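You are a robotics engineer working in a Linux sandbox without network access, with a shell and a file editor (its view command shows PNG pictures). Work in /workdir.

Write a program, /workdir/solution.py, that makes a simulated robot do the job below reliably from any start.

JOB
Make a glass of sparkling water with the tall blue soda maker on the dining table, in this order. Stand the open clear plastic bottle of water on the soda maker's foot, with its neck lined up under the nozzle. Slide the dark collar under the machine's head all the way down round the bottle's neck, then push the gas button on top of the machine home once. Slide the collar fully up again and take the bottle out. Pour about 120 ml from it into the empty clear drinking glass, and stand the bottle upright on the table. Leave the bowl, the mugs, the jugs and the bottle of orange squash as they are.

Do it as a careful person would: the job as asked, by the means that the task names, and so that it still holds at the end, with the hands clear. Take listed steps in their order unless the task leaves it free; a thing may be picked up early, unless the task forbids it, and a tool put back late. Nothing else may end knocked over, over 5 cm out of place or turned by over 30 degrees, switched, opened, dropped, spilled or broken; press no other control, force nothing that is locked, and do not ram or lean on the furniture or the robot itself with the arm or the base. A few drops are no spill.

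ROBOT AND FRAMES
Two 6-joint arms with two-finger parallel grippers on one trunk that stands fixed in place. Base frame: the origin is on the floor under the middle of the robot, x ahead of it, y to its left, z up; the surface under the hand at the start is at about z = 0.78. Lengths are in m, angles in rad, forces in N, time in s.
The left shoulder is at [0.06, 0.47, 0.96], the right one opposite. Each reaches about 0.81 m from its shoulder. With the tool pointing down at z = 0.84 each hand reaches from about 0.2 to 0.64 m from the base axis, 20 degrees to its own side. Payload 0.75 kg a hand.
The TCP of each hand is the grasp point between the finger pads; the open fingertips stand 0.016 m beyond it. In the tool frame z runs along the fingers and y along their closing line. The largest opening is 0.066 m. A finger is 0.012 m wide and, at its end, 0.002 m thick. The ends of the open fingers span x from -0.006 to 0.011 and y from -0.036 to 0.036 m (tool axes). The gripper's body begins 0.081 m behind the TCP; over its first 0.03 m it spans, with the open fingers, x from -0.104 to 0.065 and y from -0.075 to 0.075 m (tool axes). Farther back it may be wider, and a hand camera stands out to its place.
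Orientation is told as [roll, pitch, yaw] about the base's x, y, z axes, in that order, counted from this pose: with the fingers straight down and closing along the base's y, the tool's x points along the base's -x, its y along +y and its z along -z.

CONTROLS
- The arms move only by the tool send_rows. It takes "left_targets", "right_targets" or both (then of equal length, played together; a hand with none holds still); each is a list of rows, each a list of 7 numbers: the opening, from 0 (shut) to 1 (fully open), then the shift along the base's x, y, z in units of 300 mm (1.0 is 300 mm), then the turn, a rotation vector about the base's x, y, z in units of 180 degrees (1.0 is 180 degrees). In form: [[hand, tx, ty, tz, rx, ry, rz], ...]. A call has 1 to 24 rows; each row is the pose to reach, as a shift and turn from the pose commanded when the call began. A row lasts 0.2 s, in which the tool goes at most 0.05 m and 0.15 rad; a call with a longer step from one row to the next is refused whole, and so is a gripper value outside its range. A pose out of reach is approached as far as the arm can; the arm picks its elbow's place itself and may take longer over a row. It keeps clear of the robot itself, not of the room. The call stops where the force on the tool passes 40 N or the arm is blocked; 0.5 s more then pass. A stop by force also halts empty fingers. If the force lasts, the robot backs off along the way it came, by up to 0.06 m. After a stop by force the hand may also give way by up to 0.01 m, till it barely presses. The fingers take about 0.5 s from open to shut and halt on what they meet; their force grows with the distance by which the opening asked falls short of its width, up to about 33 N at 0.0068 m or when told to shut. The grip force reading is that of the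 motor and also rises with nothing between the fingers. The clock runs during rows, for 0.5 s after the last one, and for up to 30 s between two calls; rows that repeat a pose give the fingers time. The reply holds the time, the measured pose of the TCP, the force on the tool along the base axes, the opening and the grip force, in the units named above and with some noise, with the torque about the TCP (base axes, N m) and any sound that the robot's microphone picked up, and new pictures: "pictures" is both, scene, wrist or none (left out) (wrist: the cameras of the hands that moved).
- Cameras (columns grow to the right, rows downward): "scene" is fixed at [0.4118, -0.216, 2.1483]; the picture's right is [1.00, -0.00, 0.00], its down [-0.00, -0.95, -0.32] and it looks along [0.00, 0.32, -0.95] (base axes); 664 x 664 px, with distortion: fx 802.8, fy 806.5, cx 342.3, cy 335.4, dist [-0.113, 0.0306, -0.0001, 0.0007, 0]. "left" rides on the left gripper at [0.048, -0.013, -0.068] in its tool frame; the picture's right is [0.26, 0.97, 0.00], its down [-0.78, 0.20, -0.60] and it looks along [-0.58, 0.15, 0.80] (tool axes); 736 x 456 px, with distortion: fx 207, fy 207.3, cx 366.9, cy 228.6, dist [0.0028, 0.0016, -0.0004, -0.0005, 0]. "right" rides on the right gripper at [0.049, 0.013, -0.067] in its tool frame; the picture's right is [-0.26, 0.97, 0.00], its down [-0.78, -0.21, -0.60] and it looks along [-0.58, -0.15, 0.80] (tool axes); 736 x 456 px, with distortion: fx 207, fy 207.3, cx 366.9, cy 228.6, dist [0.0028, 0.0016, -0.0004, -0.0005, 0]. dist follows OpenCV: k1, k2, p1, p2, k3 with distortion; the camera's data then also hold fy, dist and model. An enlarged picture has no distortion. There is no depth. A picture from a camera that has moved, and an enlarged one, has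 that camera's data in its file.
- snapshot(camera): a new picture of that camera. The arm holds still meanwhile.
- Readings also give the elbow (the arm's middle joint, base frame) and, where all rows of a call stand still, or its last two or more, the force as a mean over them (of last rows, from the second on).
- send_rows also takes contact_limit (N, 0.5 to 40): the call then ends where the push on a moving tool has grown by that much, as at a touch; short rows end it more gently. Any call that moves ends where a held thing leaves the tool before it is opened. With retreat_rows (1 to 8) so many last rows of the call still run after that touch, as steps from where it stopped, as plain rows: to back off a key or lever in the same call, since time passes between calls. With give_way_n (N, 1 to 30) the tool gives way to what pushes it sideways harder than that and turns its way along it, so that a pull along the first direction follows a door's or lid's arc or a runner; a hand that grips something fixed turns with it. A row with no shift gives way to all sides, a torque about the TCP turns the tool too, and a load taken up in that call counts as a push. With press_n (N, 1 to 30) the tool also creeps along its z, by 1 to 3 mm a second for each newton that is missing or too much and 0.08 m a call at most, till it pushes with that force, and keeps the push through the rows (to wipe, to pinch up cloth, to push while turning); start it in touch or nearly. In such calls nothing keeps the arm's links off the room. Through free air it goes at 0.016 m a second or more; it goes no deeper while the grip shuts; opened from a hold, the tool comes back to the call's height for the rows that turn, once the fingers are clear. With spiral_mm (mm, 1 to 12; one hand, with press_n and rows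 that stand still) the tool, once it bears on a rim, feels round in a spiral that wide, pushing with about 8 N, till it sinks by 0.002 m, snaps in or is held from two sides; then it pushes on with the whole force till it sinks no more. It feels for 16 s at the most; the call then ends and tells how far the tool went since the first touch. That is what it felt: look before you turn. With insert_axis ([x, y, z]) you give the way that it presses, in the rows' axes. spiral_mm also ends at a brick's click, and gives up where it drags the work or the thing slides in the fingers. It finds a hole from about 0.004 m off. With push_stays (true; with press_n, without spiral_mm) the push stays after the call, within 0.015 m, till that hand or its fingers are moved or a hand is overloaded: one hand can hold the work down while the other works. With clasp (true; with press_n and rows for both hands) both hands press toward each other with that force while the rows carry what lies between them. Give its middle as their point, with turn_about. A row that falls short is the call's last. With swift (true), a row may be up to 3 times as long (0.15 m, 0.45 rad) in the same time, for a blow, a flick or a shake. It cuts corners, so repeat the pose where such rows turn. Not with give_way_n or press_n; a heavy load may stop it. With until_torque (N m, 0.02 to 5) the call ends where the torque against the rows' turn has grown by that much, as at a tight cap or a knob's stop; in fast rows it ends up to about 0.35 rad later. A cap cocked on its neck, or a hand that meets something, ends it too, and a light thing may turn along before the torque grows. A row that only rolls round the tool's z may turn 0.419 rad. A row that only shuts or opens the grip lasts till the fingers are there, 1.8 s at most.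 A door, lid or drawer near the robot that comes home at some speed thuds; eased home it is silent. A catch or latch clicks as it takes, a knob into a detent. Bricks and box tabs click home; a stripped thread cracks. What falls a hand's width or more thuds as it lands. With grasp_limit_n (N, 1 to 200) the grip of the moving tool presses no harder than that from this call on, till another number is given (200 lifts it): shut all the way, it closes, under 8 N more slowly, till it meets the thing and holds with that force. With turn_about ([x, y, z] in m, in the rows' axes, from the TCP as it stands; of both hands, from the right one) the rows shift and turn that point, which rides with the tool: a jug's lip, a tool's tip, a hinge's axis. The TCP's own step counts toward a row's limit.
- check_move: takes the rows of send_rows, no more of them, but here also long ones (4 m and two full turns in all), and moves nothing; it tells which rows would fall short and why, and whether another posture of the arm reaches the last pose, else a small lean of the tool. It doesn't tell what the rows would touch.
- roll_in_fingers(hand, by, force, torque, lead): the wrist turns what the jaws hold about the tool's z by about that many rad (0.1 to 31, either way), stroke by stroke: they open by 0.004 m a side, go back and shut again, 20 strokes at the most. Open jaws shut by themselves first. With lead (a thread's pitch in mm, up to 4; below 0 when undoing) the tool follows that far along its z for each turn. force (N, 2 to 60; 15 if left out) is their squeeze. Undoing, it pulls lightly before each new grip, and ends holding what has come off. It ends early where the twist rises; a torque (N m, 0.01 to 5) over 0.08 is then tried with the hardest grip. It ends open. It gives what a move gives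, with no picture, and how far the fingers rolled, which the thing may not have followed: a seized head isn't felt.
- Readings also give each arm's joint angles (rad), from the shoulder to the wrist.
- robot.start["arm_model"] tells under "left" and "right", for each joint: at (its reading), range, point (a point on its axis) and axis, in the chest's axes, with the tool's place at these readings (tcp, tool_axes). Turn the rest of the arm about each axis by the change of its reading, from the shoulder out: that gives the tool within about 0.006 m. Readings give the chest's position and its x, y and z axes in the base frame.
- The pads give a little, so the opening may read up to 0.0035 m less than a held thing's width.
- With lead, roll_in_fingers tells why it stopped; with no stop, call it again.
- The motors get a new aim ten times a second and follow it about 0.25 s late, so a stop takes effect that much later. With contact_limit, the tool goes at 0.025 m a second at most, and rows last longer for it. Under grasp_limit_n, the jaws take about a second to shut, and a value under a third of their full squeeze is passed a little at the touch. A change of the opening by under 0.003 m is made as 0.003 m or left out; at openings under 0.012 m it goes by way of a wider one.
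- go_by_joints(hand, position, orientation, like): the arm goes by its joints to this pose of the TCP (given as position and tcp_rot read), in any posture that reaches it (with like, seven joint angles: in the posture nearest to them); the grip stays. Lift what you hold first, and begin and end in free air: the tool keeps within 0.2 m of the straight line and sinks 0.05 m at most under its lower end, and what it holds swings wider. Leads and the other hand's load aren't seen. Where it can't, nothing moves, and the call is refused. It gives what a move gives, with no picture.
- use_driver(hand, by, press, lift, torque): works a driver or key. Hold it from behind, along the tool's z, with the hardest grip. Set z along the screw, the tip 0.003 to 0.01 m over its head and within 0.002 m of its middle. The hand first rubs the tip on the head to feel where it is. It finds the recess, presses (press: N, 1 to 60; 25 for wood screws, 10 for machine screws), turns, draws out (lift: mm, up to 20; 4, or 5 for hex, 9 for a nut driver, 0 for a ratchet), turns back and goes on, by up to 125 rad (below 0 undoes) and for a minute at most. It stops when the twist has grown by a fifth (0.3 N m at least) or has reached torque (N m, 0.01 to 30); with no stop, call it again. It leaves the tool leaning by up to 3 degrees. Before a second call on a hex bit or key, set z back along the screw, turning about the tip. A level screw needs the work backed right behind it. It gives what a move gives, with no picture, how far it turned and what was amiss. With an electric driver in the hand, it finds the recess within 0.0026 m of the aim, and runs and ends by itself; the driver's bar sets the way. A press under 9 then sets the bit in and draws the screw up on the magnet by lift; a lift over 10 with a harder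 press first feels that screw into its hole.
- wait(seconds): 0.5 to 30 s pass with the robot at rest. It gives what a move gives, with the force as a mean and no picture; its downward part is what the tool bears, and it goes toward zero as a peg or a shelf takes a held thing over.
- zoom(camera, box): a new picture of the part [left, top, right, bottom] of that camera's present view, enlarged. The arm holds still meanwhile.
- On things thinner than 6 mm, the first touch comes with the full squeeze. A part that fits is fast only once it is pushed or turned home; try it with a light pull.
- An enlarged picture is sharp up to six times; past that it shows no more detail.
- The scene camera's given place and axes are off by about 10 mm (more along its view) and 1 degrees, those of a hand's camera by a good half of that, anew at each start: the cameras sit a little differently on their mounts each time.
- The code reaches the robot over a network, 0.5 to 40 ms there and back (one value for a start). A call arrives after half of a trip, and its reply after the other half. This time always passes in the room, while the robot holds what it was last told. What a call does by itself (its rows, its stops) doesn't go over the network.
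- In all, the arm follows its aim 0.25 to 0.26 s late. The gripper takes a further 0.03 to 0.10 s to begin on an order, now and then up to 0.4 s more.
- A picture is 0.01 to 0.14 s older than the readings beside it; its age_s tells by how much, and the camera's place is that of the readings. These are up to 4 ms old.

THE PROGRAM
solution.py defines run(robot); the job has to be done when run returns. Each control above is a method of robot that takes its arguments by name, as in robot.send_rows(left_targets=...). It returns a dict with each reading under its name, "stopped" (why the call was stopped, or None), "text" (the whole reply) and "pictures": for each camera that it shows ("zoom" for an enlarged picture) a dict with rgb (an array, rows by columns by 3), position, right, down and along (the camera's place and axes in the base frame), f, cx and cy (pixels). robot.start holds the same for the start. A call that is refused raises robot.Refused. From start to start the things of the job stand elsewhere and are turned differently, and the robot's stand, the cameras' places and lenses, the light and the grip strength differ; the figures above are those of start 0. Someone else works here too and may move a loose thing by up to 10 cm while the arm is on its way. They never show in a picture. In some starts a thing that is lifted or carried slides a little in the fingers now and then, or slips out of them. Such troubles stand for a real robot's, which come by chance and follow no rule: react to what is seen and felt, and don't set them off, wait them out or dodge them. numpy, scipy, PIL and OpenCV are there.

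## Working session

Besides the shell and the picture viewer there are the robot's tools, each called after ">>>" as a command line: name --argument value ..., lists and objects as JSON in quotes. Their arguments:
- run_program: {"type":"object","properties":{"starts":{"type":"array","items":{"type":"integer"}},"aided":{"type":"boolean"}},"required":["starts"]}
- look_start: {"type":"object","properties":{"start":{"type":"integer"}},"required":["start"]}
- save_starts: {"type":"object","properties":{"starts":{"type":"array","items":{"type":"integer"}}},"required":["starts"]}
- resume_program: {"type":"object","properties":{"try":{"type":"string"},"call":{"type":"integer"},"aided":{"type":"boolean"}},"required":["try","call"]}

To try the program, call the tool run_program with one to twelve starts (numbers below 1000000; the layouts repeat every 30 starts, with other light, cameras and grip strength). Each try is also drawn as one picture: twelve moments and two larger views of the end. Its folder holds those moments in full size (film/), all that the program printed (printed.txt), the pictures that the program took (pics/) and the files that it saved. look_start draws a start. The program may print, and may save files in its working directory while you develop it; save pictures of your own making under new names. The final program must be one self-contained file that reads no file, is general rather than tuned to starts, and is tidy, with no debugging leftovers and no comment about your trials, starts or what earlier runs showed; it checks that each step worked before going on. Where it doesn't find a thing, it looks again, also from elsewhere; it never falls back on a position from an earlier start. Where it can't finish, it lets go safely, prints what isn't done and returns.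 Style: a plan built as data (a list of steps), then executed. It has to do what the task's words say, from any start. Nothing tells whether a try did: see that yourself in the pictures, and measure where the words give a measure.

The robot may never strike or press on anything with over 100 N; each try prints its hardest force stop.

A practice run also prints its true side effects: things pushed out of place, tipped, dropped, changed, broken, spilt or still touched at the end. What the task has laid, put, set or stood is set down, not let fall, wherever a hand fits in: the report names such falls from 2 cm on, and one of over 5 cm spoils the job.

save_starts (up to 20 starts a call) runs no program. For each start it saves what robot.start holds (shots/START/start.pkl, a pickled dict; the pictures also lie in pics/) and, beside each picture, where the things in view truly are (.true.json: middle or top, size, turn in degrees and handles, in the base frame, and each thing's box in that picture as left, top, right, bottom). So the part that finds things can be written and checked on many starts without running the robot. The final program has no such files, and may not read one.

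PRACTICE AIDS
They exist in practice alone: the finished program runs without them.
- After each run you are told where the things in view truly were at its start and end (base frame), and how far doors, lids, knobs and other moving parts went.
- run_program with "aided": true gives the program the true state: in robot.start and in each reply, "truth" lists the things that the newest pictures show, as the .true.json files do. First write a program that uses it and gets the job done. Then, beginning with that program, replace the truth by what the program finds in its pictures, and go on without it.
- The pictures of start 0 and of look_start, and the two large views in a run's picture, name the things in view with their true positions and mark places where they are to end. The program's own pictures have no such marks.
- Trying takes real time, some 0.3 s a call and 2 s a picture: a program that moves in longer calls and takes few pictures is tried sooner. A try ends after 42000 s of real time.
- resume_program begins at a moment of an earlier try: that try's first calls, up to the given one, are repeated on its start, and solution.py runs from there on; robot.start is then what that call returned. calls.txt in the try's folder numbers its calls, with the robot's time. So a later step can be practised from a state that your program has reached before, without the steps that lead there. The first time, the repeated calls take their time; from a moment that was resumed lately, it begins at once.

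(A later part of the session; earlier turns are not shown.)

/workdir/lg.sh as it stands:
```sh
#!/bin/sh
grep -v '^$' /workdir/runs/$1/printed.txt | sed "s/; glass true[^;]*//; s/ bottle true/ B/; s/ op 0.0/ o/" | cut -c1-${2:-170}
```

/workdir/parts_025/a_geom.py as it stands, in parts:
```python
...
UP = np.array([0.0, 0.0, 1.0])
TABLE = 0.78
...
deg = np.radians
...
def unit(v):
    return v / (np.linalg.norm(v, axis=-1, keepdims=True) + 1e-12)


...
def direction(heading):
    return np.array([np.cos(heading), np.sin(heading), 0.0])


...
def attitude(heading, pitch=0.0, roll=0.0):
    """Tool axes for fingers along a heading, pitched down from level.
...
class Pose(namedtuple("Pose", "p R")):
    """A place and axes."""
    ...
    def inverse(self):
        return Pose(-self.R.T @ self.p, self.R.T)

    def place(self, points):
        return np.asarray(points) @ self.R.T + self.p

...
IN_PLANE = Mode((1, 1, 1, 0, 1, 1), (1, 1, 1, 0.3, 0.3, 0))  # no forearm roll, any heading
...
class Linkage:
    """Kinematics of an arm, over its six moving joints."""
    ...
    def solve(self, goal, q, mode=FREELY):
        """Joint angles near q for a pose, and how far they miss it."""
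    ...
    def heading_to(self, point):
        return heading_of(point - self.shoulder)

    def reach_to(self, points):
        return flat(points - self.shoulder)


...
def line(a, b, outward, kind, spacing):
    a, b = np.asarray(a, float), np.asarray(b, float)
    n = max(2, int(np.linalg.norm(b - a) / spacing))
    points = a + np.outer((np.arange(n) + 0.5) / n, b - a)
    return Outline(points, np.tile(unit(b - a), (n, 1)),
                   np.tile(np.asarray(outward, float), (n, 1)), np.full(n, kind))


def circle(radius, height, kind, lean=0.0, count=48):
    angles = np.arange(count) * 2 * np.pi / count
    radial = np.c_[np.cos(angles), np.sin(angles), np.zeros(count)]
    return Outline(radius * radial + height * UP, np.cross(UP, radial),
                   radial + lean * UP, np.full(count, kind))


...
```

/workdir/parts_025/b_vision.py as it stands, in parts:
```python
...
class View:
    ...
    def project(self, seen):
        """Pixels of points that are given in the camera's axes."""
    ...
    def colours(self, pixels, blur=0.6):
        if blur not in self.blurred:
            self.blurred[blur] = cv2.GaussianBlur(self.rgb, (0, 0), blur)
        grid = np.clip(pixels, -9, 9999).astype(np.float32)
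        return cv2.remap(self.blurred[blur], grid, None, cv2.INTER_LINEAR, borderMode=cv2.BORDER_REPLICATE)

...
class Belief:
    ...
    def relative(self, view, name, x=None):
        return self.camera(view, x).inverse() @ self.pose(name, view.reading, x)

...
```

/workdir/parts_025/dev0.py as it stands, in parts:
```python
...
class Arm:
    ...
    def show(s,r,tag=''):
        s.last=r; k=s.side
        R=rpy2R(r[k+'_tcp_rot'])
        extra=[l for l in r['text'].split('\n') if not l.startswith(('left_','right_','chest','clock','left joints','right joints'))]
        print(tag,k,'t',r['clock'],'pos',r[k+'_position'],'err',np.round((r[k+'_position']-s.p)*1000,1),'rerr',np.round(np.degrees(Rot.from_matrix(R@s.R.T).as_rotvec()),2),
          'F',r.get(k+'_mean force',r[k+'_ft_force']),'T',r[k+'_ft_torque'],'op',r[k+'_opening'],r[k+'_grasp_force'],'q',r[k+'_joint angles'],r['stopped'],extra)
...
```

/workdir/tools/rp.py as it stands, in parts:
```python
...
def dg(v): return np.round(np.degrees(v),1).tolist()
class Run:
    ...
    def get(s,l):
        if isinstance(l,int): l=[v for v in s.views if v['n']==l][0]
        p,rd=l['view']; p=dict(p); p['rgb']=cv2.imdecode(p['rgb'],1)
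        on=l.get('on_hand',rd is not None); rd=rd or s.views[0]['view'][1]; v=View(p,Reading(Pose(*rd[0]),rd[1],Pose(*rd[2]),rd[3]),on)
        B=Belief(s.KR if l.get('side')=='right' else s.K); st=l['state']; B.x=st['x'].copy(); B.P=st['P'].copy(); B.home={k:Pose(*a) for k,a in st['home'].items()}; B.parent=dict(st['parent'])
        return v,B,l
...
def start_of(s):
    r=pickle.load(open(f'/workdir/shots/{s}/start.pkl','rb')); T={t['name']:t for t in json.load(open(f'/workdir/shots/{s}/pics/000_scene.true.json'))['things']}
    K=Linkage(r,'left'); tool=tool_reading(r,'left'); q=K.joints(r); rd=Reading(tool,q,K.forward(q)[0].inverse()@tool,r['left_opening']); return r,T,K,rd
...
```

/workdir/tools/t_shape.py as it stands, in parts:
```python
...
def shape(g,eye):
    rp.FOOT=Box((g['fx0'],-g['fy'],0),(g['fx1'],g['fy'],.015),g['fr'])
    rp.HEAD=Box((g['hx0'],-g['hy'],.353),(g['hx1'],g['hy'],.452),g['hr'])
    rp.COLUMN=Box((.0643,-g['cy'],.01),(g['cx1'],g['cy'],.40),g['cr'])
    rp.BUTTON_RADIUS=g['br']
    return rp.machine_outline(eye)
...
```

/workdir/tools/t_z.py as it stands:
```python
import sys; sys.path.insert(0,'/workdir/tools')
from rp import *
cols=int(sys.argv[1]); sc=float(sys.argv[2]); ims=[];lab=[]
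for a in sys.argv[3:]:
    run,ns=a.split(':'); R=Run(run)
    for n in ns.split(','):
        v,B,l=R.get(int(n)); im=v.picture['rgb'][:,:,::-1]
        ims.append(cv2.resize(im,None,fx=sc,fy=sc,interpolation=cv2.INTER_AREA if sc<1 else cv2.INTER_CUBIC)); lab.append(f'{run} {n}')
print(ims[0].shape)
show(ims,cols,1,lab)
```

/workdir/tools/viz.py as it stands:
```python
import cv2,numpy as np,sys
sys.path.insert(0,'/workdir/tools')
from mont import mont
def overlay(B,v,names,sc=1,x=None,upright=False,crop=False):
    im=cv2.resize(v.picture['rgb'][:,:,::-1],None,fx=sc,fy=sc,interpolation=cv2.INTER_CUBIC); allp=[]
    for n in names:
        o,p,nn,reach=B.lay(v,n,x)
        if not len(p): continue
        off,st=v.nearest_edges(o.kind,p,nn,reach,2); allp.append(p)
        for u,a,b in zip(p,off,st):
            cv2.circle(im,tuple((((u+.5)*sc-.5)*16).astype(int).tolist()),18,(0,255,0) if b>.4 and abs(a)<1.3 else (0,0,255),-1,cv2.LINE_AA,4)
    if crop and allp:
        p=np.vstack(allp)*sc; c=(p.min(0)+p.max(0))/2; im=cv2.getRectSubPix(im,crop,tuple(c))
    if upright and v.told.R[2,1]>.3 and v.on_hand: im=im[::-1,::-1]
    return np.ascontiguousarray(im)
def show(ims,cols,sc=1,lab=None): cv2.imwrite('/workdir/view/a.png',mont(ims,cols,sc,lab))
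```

```bash
cd /workdir; grep -v '^$' runs/026_start0/printed.txt | sed -n '/Done: stand the bottle under/,/Done: pour/p' | sed "s/; collar.*//; s/ bottle true/ B/; s/ op 0.0/ o/" | grep -v "carry\|shift" | cut -c1-210; python3 - <<'E'
import sys; sys.path.insert(0,'tools')
from rp import *
for name in ['026_start0','026_start2']:
    R=Run(name)
    print(name,[l['n'] for l in R.views if l['by'].startswith('close_up<picture')],[(l['n']) for l in R.views if l['by'].startswith('close_up<see_lip')],[(l['n']) for l in R.views if 'set_up' in l['by']])
E
```

```text
Done: stand the bottle under the nozzle.
68 t60 swing<rise<park<prepare<watch_glass [-221.3, 106.8, 341.4] F[10, -6, 0] pitch 4.2 roll 6.3 o66
69 t62 swing<rise<park<prepare<watch_glass [-232.4, 420.8, 340.5] F[4, 2, -3] pitch 4.5 roll 6.4 o66
   70 locate ('glass',) -> 1.0 [0.97, 0.97, 0.97] B [3.0, 1.0, 130.0] tilt 0 err [0.1, -1.3, -0.8]; glass true [-69.0, 248.0, 48.0] tilt 0 err [6.2, -1.8, -0.3]
72 t66 swing<rise<go<set_up<prepare<watch_glass [-194.4, -686.0, 340.1] F[14, 0, 4] pitch 4.9 roll 4.9 o66
73 t68 swing<rise<go<set_up<prepare<watch_glass [-419.9, -365.0, 340.2] F[4, 12, 2] pitch 4.6 roll 4.6 o66
74 t72 move<go<set_up<prepare<watch_glass [-322.8, -87.7, 215.9] F[-8, -17, 0] pitch 15.0 roll 15.0 o66
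   75 look () -> 1.0 [1.0, 0.72, 0.78] B [3.0, 1.0, 130.0] tilt 0 err [0.1, -1.3, -0.8]; glass true [-69.0, 248.0, 48.0] tilt 0 err [6.2, -1.8, -0.3]
76 t74 move<settle<set_up<prepare<watch_glass [-311.6, -72.7, 161.1] F[1, 5, 6] pitch 15.2 roll 15.2 o66
77 t75 wait<set_up<prepare<watch_glass [-311.4, -73.1, 159.1] F[0, 1, 6] pitch 15.3 roll 15.3 o66
   78 look () -> 1.0 [0.55] B [3.0, 1.0, 130.0] tilt 0 err [0.1, -1.3, -0.8]; glass true [-69.0, 248.0, 48.0] tilt 0 err [6.2, -1.8, -0.3]
Done: point the right hand's camera at the glass.
80 t76 swing<rise<go<reach_neck<pick_up<take_out [-233.2, 421.3, 340.6] F[1, 2, -1] pitch 4.4 roll 6.4 o66
81 t78 swing<rise<go<reach_neck<pick_up<take_out [-221.3, 109.2, 340.1] F[8, -2, 0] pitch 4.4 roll 6.5 o66
82 t80 move<go<reach_neck<pick_up<take_out [-143.3, 66.9, 230.4] F[-11, 6, 5] pitch 0.5 roll 4.1 o66
83 t81 move<settle<reach_neck<pick_up<take_out [-141.1, 68.4, 232.6] F[-10, 5, 4] pitch -0.0 roll 4.1 o66
   84 look ('bottle',) -> 1.0 [0.42, 0.9, 0.48] base [2.6, 0.1, 15.1] B [3.0, 1.0, 130.0] tilt 0 err [-0.3, -0.9, -0.9]; glass true [-69.0, 248.0, 48.0] tilt 0 err [6.2, -1.4, -0.4]
85 t83 move<settle<reach_neck<pick_up<take_out [-60.0, 33.4, 233.2] F[-12, 7, 1] pitch -0.0 roll 3.9 o66
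86 t84 move<settle<reach_neck<pick_up<take_out [-60.1, 29.7, 231.7] F[-12, 6, 3] pitch 0.2 roll 3.9 o66
87 t85 move<settle<reach_neck<pick_up<take_out [-60.0, 32.6, 232.6] F[13, -8, -7] pitch 0.1 roll 3.9 o66
88 t86 move<settle<reach_neck<pick_up<take_out [-60.4, 30.1, 232.5] F[-11, 7, 5] pitch -0.1 roll 4.2 o66
   89 look ('bottle',) -> 1.0 [0.71, 0.63] base [3.0, 0.2, 15.2] B [3.0, 1.0, 130.0] tilt 0 err [0.0, -0.8, -0.8]; glass true [-69.0, 248.0, 48.0] tilt 0 err [5.9, -1.2, -0.3]
90 t88 move<glide<reach_neck<pick_up<take_out [-37.1, 17.9, 230.1] F[-11, 6, 5] pitch -0.3 roll 3.9 o66
91 t89 move<glide<reach_neck<pick_up<take_out [-18.1, 8.1, 232.7] F[-14, 6, 1] pitch -0.6 roll 3.7 o66
92 t90 move<glide<reach_neck<pick_up<take_out [2.4, 0.5, 232.4] F[-14, 7, 2] pitch -0.1 roll 4.3 o66
   93 look ('bottle',) -> 1.0 [0.84, 0.58] base [2.7, 0.4, 15.2] B [3.0, 1.0, 130.0] tilt 0 err [-0.3, -0.6, -0.8]; glass true [-69.0, 248.0, 48.0] tilt 0 err [6.1, -0.8, -0.4]
94 t92 move<settle<reach_neck<pick_up<take_out [2.9, 0.4, 232.0] F[-2, 0, -9] pitch 0.2 roll 4.1 o66
95 t93 set_grip<pick_up<take_out [3.8, 0.9, 232.4] F[1, -2, -2] pitch 0.3 roll 3.8 o348
96 t94 move<pick_up<take_out [4.3, 0.8, 234.4] F[-2, 0, -17] pitch 1.2 roll 4.2 o348
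   97 look ('bottle',) -> 1.0 [0.86, 0.68] base [0.2, 0.8, 17.1] held [-0.9, -0.1, -0.9] [0.5, -0.5] lean [0.8, 0.1] B [3.0, 2.0, 132.0] tilt 0 err [-1.1, -1.0, -0.9]; glass true [-69.0, 248.0, 48.0] tilt 0 err
   99 look ('bottle',) -> 1.0 [0.89, 0.61] base [0.6, 1.3, 20.9] held [-0.7, -0.1, -0.8] [0.5, -0.3] lean [0.3, 0.1] B [2.0, 2.0, 136.0] tilt 0 err [-0.7, -0.5, -1.1]; glass true [-69.0, 248.0, 48.0] tilt 0 err
   101 look ('bottle',) -> 1.0 [0.95, 0.69] base [-18.3, -11.3, 21.1] held [-0.7, -0.1, -0.9] [0.8, -0.6] lean [-0.1, 0.4] B [-18.0, -9.0, 136.0] tilt 1 err [-0.5, -1.5, -0.9]; glass true [-69.0, 248.0, 48.0] t
   103 look ('bottle',) -> 1.0 [0.96, 0.66] base [-38.0, -20.0, 22.4] held [-0.6, -0.0, -1.2] [0.5, -0.8] lean [-0.3, -0.4] B [-38.0, -20.0, 137.0] tilt 1 err [-0.5, -0.7, -0.6]; glass true [-69.0, 248.0, 48.0]
   105 look ('bottle',) -> 1.0 [0.94, 0.68] base [-60.4, -34.4, 24.6] held [-0.9, -0.1, -1.0] [0.6, -0.8] lean [0.1, 0.3] B [-60.0, -33.0, 140.0] tilt 0 err [-0.2, -0.9, -1.4]; glass true [-69.0, 248.0, 48.0] t
   107 look ('bottle',) -> 1.0 [0.9, 0.68] base [-77.8, -42.9, 24.8] held [-0.6, -0.1, -1.0] [0.4, -0.8] lean [-0.3, -0.7] B [-79.0, -44.0, 140.0] tilt 1 err [0.6, -0.2, -1.2]; glass true [-69.0, 248.0, 48.0] t
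   109 look ('bottle',) -> 1.0 [0.91, 0.61] base [-97.5, -56.3, 26.5] held [-0.8, 0.1, -1.2] [0.6, -0.7] lean [-0.1, 0.1] B [-99.0, -55.0, 141.0] tilt 0 err [1.2, -1.2, -0.5]; glass true [-69.0, 248.0, 48.0] ti
   111 look ('bottle',) -> 1.0 [0.86, 0.68] base [-116.5, -64.6, 26.1] held [-0.6, 0.1, -1.0] [-0.4, -0.4] lean [-0.3, -0.7] B [-119.0, -67.0, 141.0] tilt 0 err [2.0, 0.9, -0.9]; glass true [-69.0, 248.0, 48.0]
   113 look ('bottle',) -> 1.0 [0.87, 0.76] base [-137.6, -80.3, 23.1] held [-0.1, 0.1, -1.2] [-0.4, -0.8] lean [-0.4, 0.0] B [-142.0, -81.0, 138.0] tilt 1 err [3.7, 0.7, -0.9]; glass true [-69.0, 248.0, 48.0] 
Done: take the bottle out.
   115 look ('bottle',) -> 1.0 [0.81, 0.68] base [-156.6, 16.0, 26.8] held [-0.7, 0.1, -1.2] [0.3, -0.7] lean [0.7, 1.0] B [-155.0, 21.0, 140.0] tilt 1 err [-0.1, -3.1, 0.8]; glass true [-69.0, 248.0, 48.0] til
   117 look ('bottle',) -> 1.0 [0.75, 0.72] base [-168.0, 119.5, 26.5] held [-0.8, 0.1, -1.1] [0.3, -0.6] lean [-0.3, 0.1] B [-165.0, 123.0, 141.0] tilt 0 err [-3.6, -3.2, -0.5]; glass true [-69.0, 248.0, 48.0]
   119 look ('bottle',) -> 1.0 [0.96, 0.69] base [-70.7, 125.3, 24.7] held [-0.9, 0.2, -0.8] [-0.0, -0.5] lean [0.4, -0.5] B [-66.0, 125.0, 139.0] tilt 1 err [-4.0, -0.8, -0.3]; glass true [-69.0, 248.0, 48.0] 
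120 t116 move<pour [-66.1, 119.9, 241.1] F[-12, 8, -1] pitch 0.7 roll 4.2 o348
121 t119 tip_to<pour [-65.7, 169.1, 237.9] F[3, -2, 5] pitch 0.2 roll 37.0 o348
   122 look ('bottle',) -> 1.0 [0.8, 0.72] base [-70.2, 49.8, 53.4] held [-0.6, -0.2, -1.2] [-0.3, -0.9] lean [0.2, 31.2] B [-64.0, 114.0, 150.0] tilt 32 err [-4.7, -2.1, -1.0]; glass true [-69.0, 248.0, 48.0] 
125 t123 tip_to<pour [-69.0, 206.0, 198.1] F[4, -2, 5] pitch 0.7 roll 58.8 o348
   126 look ('bottle',) -> 1.0 [0.63, 1.0, 0.66] base [-72.8, 27.6, 76.4] held [-0.6, -0.6, -0.7] [-0.7, -1.0] lean [0.2, 46.6] B [-71.0, 120.0, 145.0] tilt 54 err [0.1, 0.3, -2.2]; glass true [-69.0, 248.0, 48
129 t125 tip_to<pour [-68.8, 222.9, 161.1] F[-8, 0, 5] pitch -0.0 roll 72.6 o348
   130 look ('bottle',) -> 1.0 [0.71, 0.0, 0.55] base [-72.9, 20.8, 78.7] held [0.3, -0.6, -0.7] [-0.9, -1.4] lean [0.0, 53.0] B [-71.0, 124.0, 130.0] tilt 68 err [-0.2, 2.2, -8.0]; glass true [-69.0, 248.0, 48
133 t127 tip_to<pour [-68.8, 225.8, 147.5] F[2, -2, 2] pitch 0.5 roll 81.4 o348
   134 look ('bottle',) -> 1.0 [0.7, 0.0, 0.63] base [-78.8, 15.7, 93.7] held [-0.9, -0.8, 0.2] [-1.6, 0.2] lean [1.8, 55.4] B [-72.0, 124.0, 123.0] tilt 76 err [-1.5, 1.9, -0.7]; glass true [-69.0, 248.0, 48.0
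138 t129 fill<pour [-68.3, 224.1, 149.9] F[1, -1, 0] pitch 0.2 roll 82.9 o348
140 t130 fill<pour [-68.4, 224.4, 149.6] F[1, 0, 1] pitch 0.3 roll 84.5 o348
142 t131 fill<pour [-68.7, 224.2, 149.4] F[0, 1, 0] pitch 0.3 roll 84.8 o348
144 t132 fill<pour [-68.6, 224.5, 148.9] F[0, 0, 0] pitch 0.4 roll 85.2 o348
146 t133 fill<pour [-68.7, 223.7, 148.1] F[-1, -1, 3] pitch 0.6 roll 85.5 o348
148 t134 fill<pour [-68.4, 224.7, 148.0] F[0, 2, 3] pitch 0.6 roll 86.3 o348
150 t135 fill<pour [-69.0, 224.0, 147.9] F[3, -2, 2] pitch 0.6 roll 86.7 o348
152 t136 fill<pour [-69.1, 224.6, 147.7] F[3, 0, 2] pitch 0.6 roll 87.2 o348
154 t137 fill<pour [-69.0, 224.5, 147.5] F[3, -1, -1] pitch 0.7 roll 87.8 o348
156 t138 fill<pour [-69.2, 224.1, 147.3] F[3, -2, 0] pitch 0.7 roll 88.1 o348
158 t139 fill<pour [-69.3, 224.3, 147.1] F[-1, 1, 0] pitch 0.7 roll 88.7 o348
160 t140 fill<pour [-69.4, 224.3, 147.0] F[-1, 0, -1] pitch 0.7 roll 89.2 o348
162 t141 fill<pour [-69.5, 223.5, 146.8] F[-1, -1, -1] pitch 0.8 roll 89.6 o348
164 t142 fill<pour [-69.5, 224.0, 146.7] F[0, 1, 0] pitch 0.8 roll 90.2 o348
166 t143 fill<pour [-69.5, 224.2, 147.8] F[-2, 1, 2] pitch 0.4 roll 90.9 o348
168 t144 fill<pour [-69.5, 223.7, 147.4] F[-1, -1, 2] pitch 0.4 roll 91.3 o348
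170 t145 fill<pour [-69.6, 223.8, 147.3] F[0, 0, 0] pitch 0.4 roll 92.1 o348
172 t146 fill<pour [-69.6, 224.2, 147.2] F[-1, 1, -1] pitch 0.5 roll 92.5 o348
174 t147 fill<pour [-69.7, 224.2, 147.0] F[-1, 0, -1] pitch 0.5 roll 93.1 o348
176 t148 wait<fill<pour [-69.7, 224.1, 146.9] F[-1, 0, -1] pitch 0.5 roll 93.1 o348
178 t150 wait<fill<pour [-69.7, 224.1, 146.8] F[0, 0, -1] pitch 0.5 roll 93.2 o348
180 t151 wait<fill<pour [-69.7, 224.0, 146.7] F[-1, 0, -1] pitch 0.5 roll 93.2 o348
182 t152 wait<fill<pour [-69.8, 223.9, 146.7] F[0, 0, -1] pitch 0.5 roll 93.2 o348
184 t155 tip_to<fill<pour [-69.9, 224.7, 153.7] F[11, -2, -18] pitch 0.1 roll 76.7 o348
186 t157 wait<fill<pour [-70.3, 224.6, 153.6] F[7, 0, -18] pitch 0.2 roll 76.7 o348
188 t162 tip_to<pour [-72.0, 126.0, 246.2] F[-12, 9, 0] pitch -0.3 roll 9.5 o348
189 t163 tip_to<pour [-72.6, 122.8, 244.8] F[-10, 9, 0] pitch -0.1 roll 7.9 o348
190 t165 move<pour [-71.4, 115.2, 241.5] F[2, -1, -2] pitch 0.1 roll 6.6 o348
Done: pour 120 ml into the glass.
026_start0 [79, 124, 128, 132, 136, 137, 139, 141, 143, 145, 147, 149, 151, 153, 155, 157, 159, 161, 163, 165, 167, 169, 171, 173, 175, 177, 179, 181, 183, 185, 187, 191, 217] [123, 127, 131, 135] [75, 78, 79]
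026_start2 [90, 139, 143, 147, 151, 152, 154, 156, 158, 160, 162, 164, 166, 168, 170, 172, 174, 176, 178, 180, 182, 184, 186, 188, 190, 192, 194, 196, 198, 200, 202, 204, 206, 208, 212, 237] [138, 142, 146, 150] [86, 89, 90]
```

```bash
cd /workdir; python3 tools/t_z.py 3 0.75 026_start0:78,79,136,161,165,169,173,177,181,183,187,191,216
```

```text
(342, 552, 3)
```

View /workdir/view/a.png

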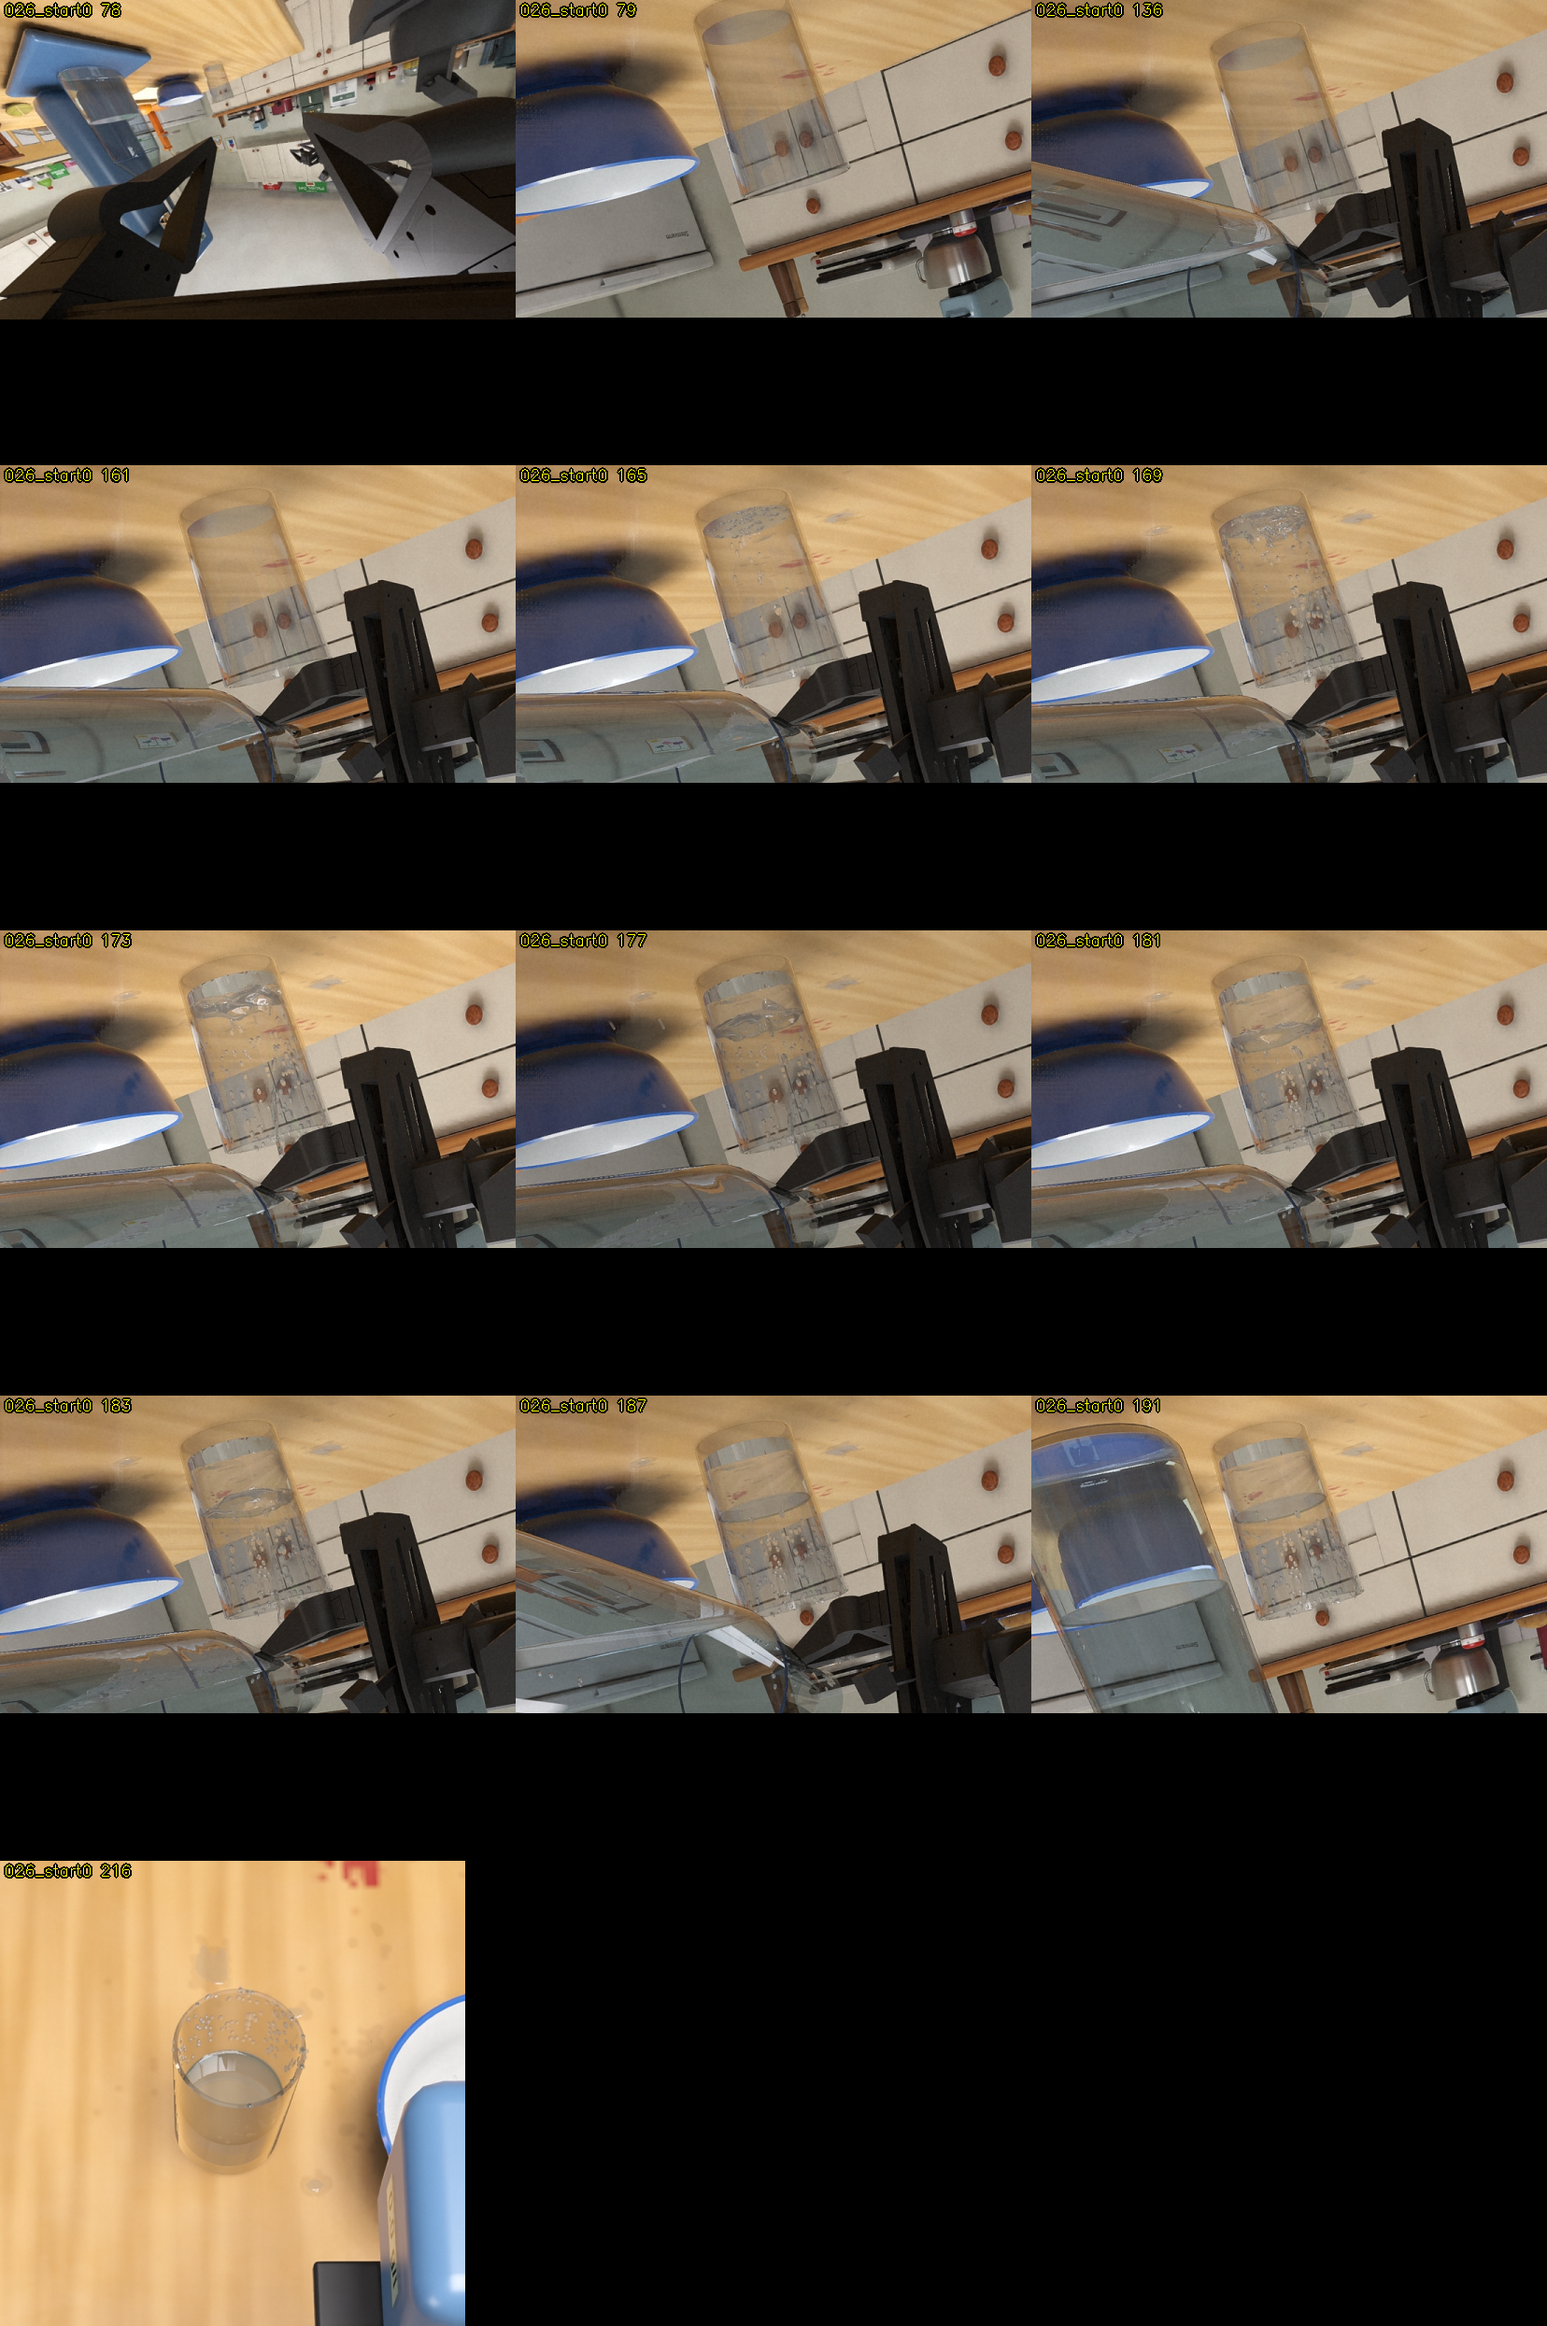

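```bash
cd /workdir; cat > tools/t_side.py <<'E'
import sys; sys.path.insert(0,'/workdir/tools')
from rp import *
def side(B,v,us,hs,blur=.6):
    rel=B.relative(v,'glass'); eye=rel.inverse().p; across=np.cross(UP,unit(eye*(1,1,0)))
    return v.colours(v.project(rel.place(us[None,:,None]*across+hs[:,None,None]*UP)),blur)
if __name__=='__main__':
  cols=int(sys.argv[1]); px=float(sys.argv[2])/1000; u0,u1,h0,h1=np.array(sys.argv[3].split(','),float)/1000; ims=[];lab=[]
  for a in sys.argv[4:]:
    run,ns=a.split(':'); R=Run(run)
    for n in ns.split(','):
        v,B,l=R.get(int(n)); us=np.arange(u0,u1,px); hs=np.arange(h1,h0,-px)
        im=side(B,v,us,hs,.3)[:,:,::-1].clip(0,255).astype(np.uint8).copy()
        for h in np.arange(0,h1,.01): y=int((h1-h)/px); cv2.line(im,(0,y),(10 if round(h*100)%5==0 else 4,y),(0,0,255))
        for u in (-.035,0,.035): x=int((u-u0)/px); y=int((h1-.095)/px); cv2.circle(im,(x,y),2,(0,0,255),-1)
        for u in (-.0285,0,.0285): x=int((u-u0)/px); y=int((h1)/px); cv2.circle(im,(x,y),2,(0,0,255),-1)
        ims.append(im); lab.append(f'{run[4:]} {n}')
  show(ims,cols,1,lab)
E
python3 tools/t_side.py 4 0.33 -80,50,-15,175 026_start0:161,169,177,181 026_start2:178,192,200,208
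```

```text
(no output)
```

View /workdir/view/a.png

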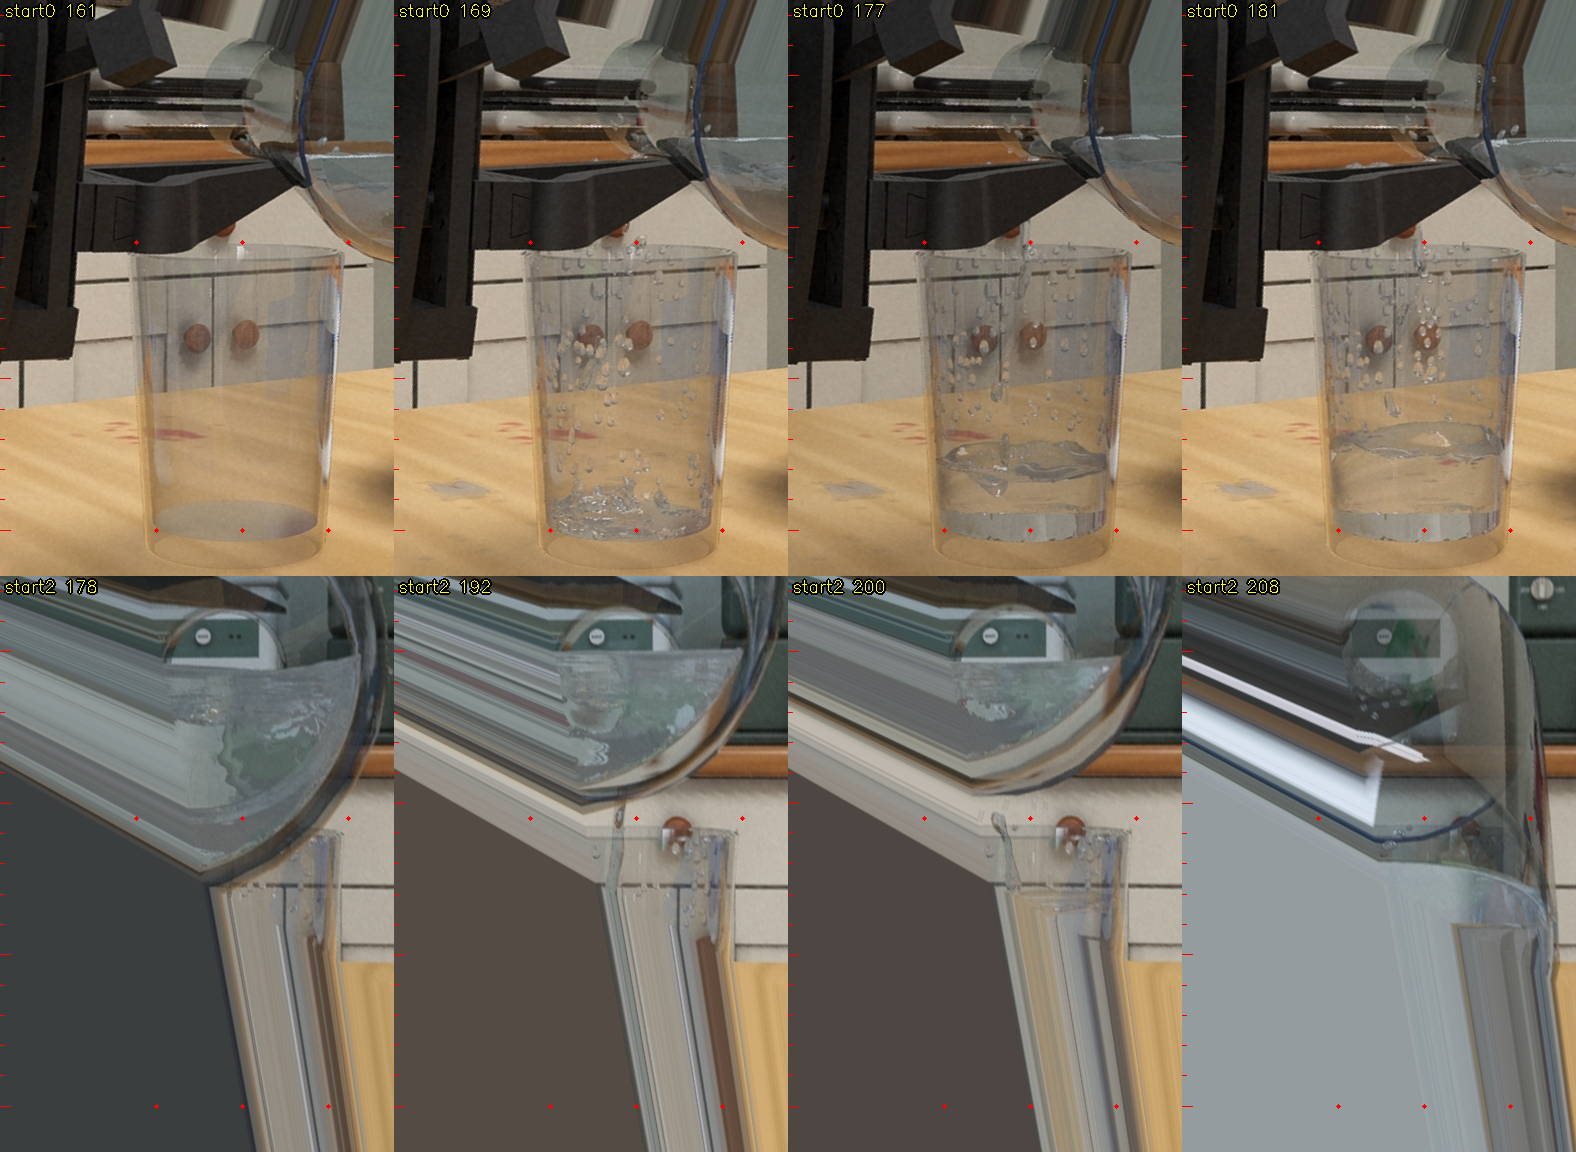

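```bash
cd /workdir; cat > tools/t_diff.py <<'E'
import sys; sys.path.insert(0,'/workdir/tools')
from t_side import *
def frames(R): return [l['n'] for l in R.views if l['by'].startswith('close_up<picture')]
if __name__=='__main__':
  rows=[]
  for a in sys.argv[1:]:
    run,ref,ns=a.split(':'); R=Run(run); px=.0005; us=np.arange(-.04,.04,px); hs=np.arange(.1,-.02,-px)
    v,B,l=R.get(int(ref)); r=side(B,v,us,hs,1.); ims=[]
    for n in ns.split(','):
        v,_,l=R.get(int(n)); s=side(B,v,us,hs,1.); d=np.abs(s-r).max(-1)
        m=np.median(d[:,np.abs(us)<.02],axis=1); D=np.clip(128+4*(s-r),0,255)[:,:,::-1].astype(np.uint8).copy()
        P=np.full((len(hs),40,3),255,np.uint8)
        for y,x in enumerate(m): cv2.line(P,(0,y),(int(x),y),(0,0,0))
        im=np.vstack([np.hstack([s[:,:,::-1].clip(0,255).astype(np.uint8),P*0+255]),np.hstack([D,P])]); cv2.putText(im,n,(2,14),0,.5,(0,0,255))
        ims.append(im)
    rows.append(np.hstack(ims))
  w=max(r.shape[1] for r in rows); cv2.imwrite('/workdir/view/a.png',np.vstack([np.pad(r,((0,0),(0,w-r.shape[1]),(0,0))) for r in rows]))
E
python3 tools/t_diff.py 026_start0:137:79,139,161,163,165,167,169,171 026_start0:137:173,175,177,179,181,183,185,187
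```

```text
(no output)
```

View /workdir/view/a.png

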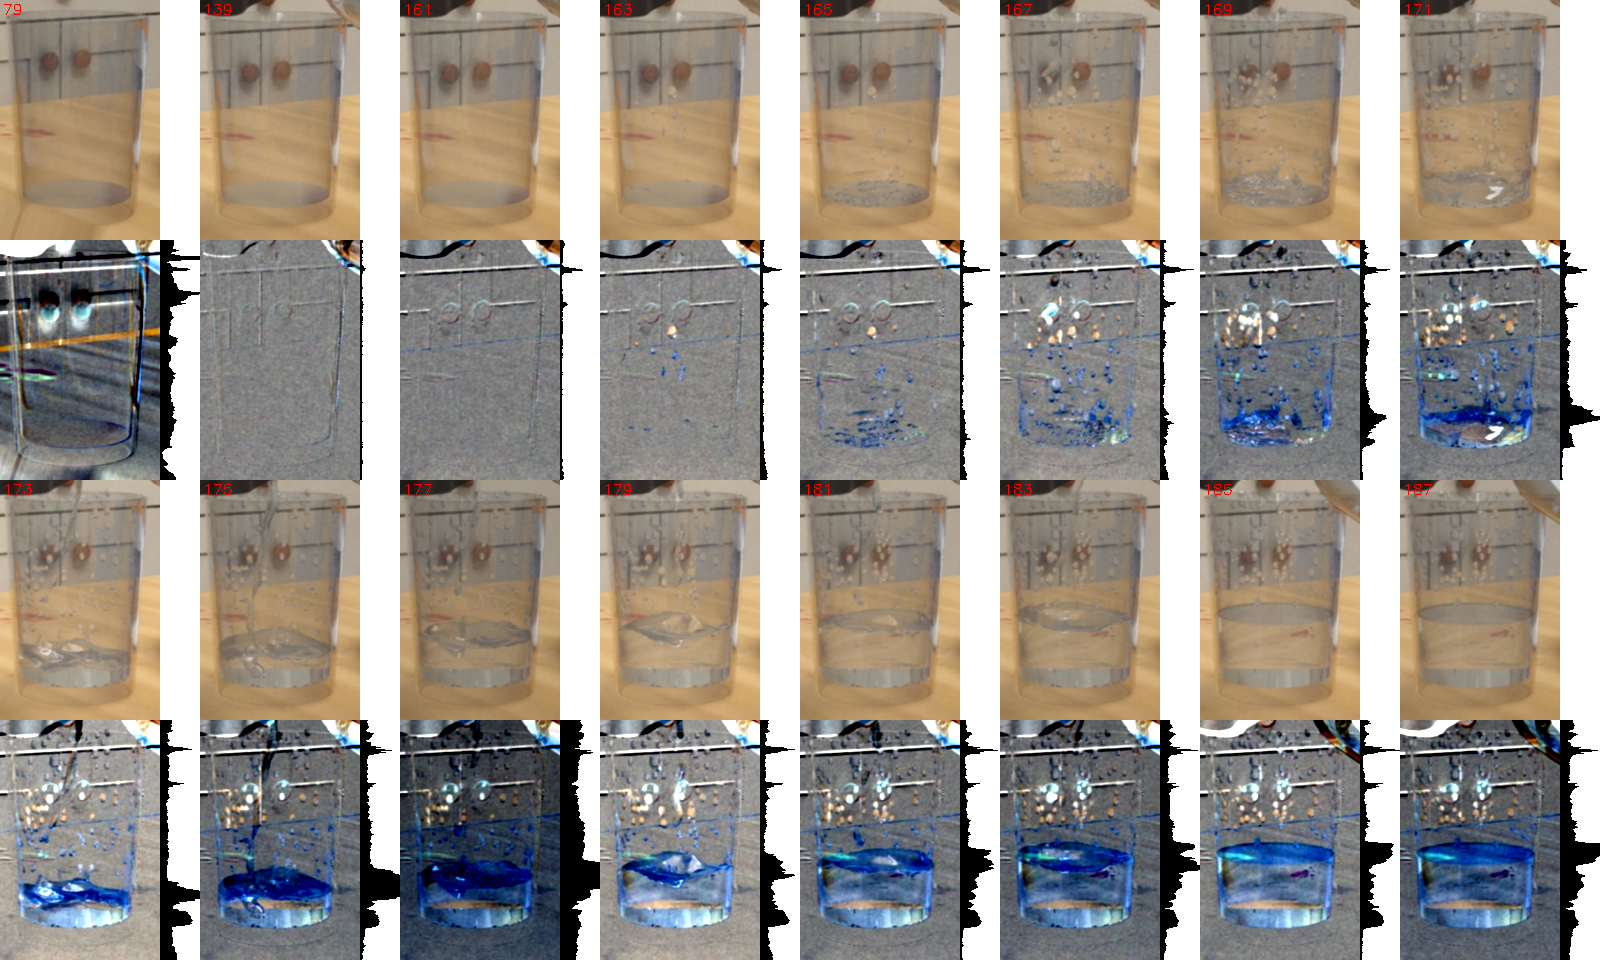

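```bash
cd /workdir; python3 - <<'E'
import sys; sys.path.insert(0,'tools')
from rp import *
for s in range(30):
    r,T,K,rd=start_of(s); KR=Linkage(r,'right')
    g=np.array(T['juice glass']['centre']); g[2]=TABLE
    hd=K.heading_to(g)+np.interp(K.reach_to(g),(.28,.35),(deg(25),0)); b=hd-np.pi/2
    H=deg(np.arange(-150,-60,1.)); spots=np.array([g+.42*direction(h) for h in H])
    strayed=np.maximum(np.abs(spots[:,0]-.59+.23)-.11,0)
    i=(np.minimum(np.abs(H-b),deg(25))-20*strayed-.1*spots[:,0]).argmax(); sp=spots[i]
    goal=Pose(sp+.2*UP,attitude(H[i]+np.pi,deg(22)))
    q=KR.solve(Pose(goal.p,attitude(KR.heading_to(sp),deg(22))),np.array([KR.heading_to(sp),-.3,2.5,0,-.7,0]),IN_PLANE)[0]
    q2,miss=KR.solve(goal,q)
    print(s,np.round(g[:2],2),'bottle',dg(b),'phi',dg(H[i]),'sep',dg(H[i]-b),'spot',np.round(sp[:2],2),'reach %.2f'%KR.reach_to(sp),'yaw',dg(H[i]+np.pi-KR.heading_to(sp)),np.round(q2,2),round(miss,4))
E
```

```text
0 [0.52 0.45] bottle -92.8 phi -130.0 sep -37.2 spot [0.25 0.13] reach 0.63 yaw -22.2 [ 1.41  0.5   1.56  1.48 -0.5  -1.25] 0.0
1 [0.44 0.34] bottle -108.3 phi -86.0 sep 22.3 spot [ 0.47 -0.07] reach 0.57 yaw 49.7 [ 0.47  0.52  1.52 -1.77 -1.06  1.23] 0.0001
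2 [0.34 0.34] bottle -99.0 phi -74.0 sep 25.0 spot [ 0.45 -0.06] reach 0.57 yaw 59.9 [ 0.48  0.62  1.34 -1.87 -1.25  1.27] 0.0
3 [0.38 0.35] bottle -107.4 phi -82.0 sep 25.4 spot [ 0.44 -0.06] reach 0.56 yaw 51.1 [ 0.5   0.51  1.54 -1.78 -1.09  1.21] 0.0001
4 [0.49 0.39] bottle -100.9 phi -125.0 sep -24.1 spot [0.25 0.04] reach 0.55 yaw -14.3 [ 1.33  0.25  1.97  0.99 -0.42 -0.8 ] 0.0
5 [0.36 0.3 ] bottle -117.3 phi -92.0 sep 25.3 spot [ 0.35 -0.12] reach 0.45 yaw 37.1 [ 0.54  0.13  2.15 -1.52 -0.89  0.96] 0.0
6 [0.39 0.24] bottle -125.3 phi -100.0 sep 25.3 spot [ 0.32 -0.18] reach 0.39 yaw 31.4 [ 0.45 -0.08  2.42 -1.43 -0.86  0.87] 0.0
7 [0.34 0.46] bottle -66.7 phi -101.0 sep -34.3 spot [0.26 0.05] reach 0.56 yaw 9.6 [ 1.13  0.26  1.96 -0.77 -0.34  0.64] 0.0
8 [0.34 0.46] bottle -66.9 phi -101.0 sep -34.1 spot [0.25 0.05] reach 0.55 yaw 9.6 [ 1.13  0.25  1.96 -0.76 -0.34  0.64] 0.0
9 [0.39 0.39] bottle -99.5 phi -80.0 sep 19.5 spot [ 0.46 -0.02] reach 0.61 yaw 52.0 [ 0.55  0.66  1.27 -1.83 -1.1   1.35] 0.0
10 [0.44 0.41] bottle -98.6 phi -117.0 sep -18.4 spot [0.25 0.04] reach 0.54 yaw -6.2 [ 1.26  0.22  2.01  0.51 -0.31 -0.43] 0.0001
11 [0.42 0.41] bottle -99.2 phi -114.0 sep -14.8 spot [0.25 0.03] reach 0.53 yaw -2.8 [ 1.23  0.19  2.06  0.23 -0.3  -0.2 ] 0.0
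12 [0.41 0.4 ] bottle -101.8 phi -83.0 sep 18.8 spot [ 0.46 -0.02] reach 0.60 yaw 49.0 [ 0.56  0.63  1.33 -1.81 -1.04  1.33] 0.0
13 [0.35 0.44] bottle -76.1 phi -103.0 sep -26.9 spot [0.26 0.03] reach 0.53 yaw 8.5 [ 1.12  0.2   2.05 -0.65 -0.35  0.54] 0.0
14 [0.34 0.26] bottle -126.7 phi -101.0 sep 25.7 spot [ 0.26 -0.15] reach 0.38 yaw 21.6 [ 0.68 -0.19  2.54 -1.2  -0.7   0.8 ] 0.0
15 [0.33 0.35] bottle -93.8 phi -70.0 sep 23.8 spot [ 0.47 -0.05] reach 0.59 yaw 64.0 [ 0.49  0.75  1.11 -1.91 -1.34  1.35] 0.0
16 [0.41 0.32] bottle -113.1 phi -88.0 sep 25.1 spot [ 0.42 -0.1 ] reach 0.52 yaw 46.2 [ 0.47  0.36  1.79 -1.69 -1.01  1.11] 0.0
17 [0.43 0.34] bottle -109.5 phi -85.0 sep 24.5 spot [ 0.47 -0.08] reach 0.56 yaw 51.2 [ 0.45  0.53  1.51 -1.78 -1.09  1.23] 0.0001
18 [0.38 0.38] bottle -99.9 phi -78.0 sep 21.9 spot [ 0.47 -0.03] reach 0.59 yaw 55.0 [ 0.52  0.66  1.27 -1.85 -1.16  1.33] 0.0
19 [0.53 0.43] bottle -95.0 phi -131.0 sep -36.0 spot [0.25 0.11] reach 0.61 yaw -22.7 [ 1.41  0.46  1.62  1.45 -0.52 -1.2 ] 0.0
20 [0.49 0.4 ] bottle -99.6 phi -125.0 sep -25.4 spot [0.25 0.05] reach 0.56 yaw -14.9 [ 1.35  0.28  1.93  1.04 -0.42 -0.85] 0.0
21 [0.52 0.36] bottle -103.1 phi -130.0 sep -26.9 spot [0.26 0.04] reach 0.55 yaw -19.1 [ 1.37  0.26  1.95  1.17 -0.5  -0.92] 0.0
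22 [0.44 0.33] bottle -110.6 phi -86.0 sep 24.6 spot [ 0.46 -0.09] reach 0.55 yaw 50.8 [ 0.44  0.5   1.56 -1.77 -1.08  1.21] 0.0001
23 [0.45 0.42] bottle -98.1 phi -117.0 sep -18.9 spot [0.26 0.04] reach 0.55 yaw -6.1 [ 1.26  0.23  2.    0.51 -0.31 -0.43] 0.0001
24 [0.52 0.4 ] bottle -98.8 phi -129.0 sep -30.2 spot [0.25 0.07] reach 0.58 yaw -19.5 [ 1.38  0.34  1.82  1.25 -0.48 -1.02] 0.0
25 [0.48 0.33] bottle -107.9 phi -124.0 sep -16.1 spot [ 0.25 -0.02] reach 0.49 yaw -11.4 [ 1.29  0.1   2.2   0.77 -0.43 -0.6 ] 0.0
26 [0.48 0.32] bottle -109.2 phi -92.0 sep 17.2 spot [ 0.46 -0.1 ] reach 0.55 yaw 45.2 [ 0.44  0.44  1.66 -1.7  -0.98  1.18] 0.0
27 [0.45 0.44] bottle -93.9 phi -119.0 sep -25.1 spot [0.25 0.08] reach 0.58 yaw -9.9 [ 1.32  0.32  1.86  0.85 -0.31 -0.73] 0.0
28 [0.44 0.35] bottle -107.0 phi -87.0 sep 20.0 spot [ 0.47 -0.07] reach 0.57 yaw 48.3 [ 0.48  0.53  1.51 -1.76 -1.03  1.24] 0.0
29 [0.54 0.39] bottle -99.1 phi -134.0 sep -34.9 spot [0.25 0.09] reach 0.59 yaw -25.2 [ 1.43  0.42  1.7   1.44 -0.58 -1.16] 0.0
```

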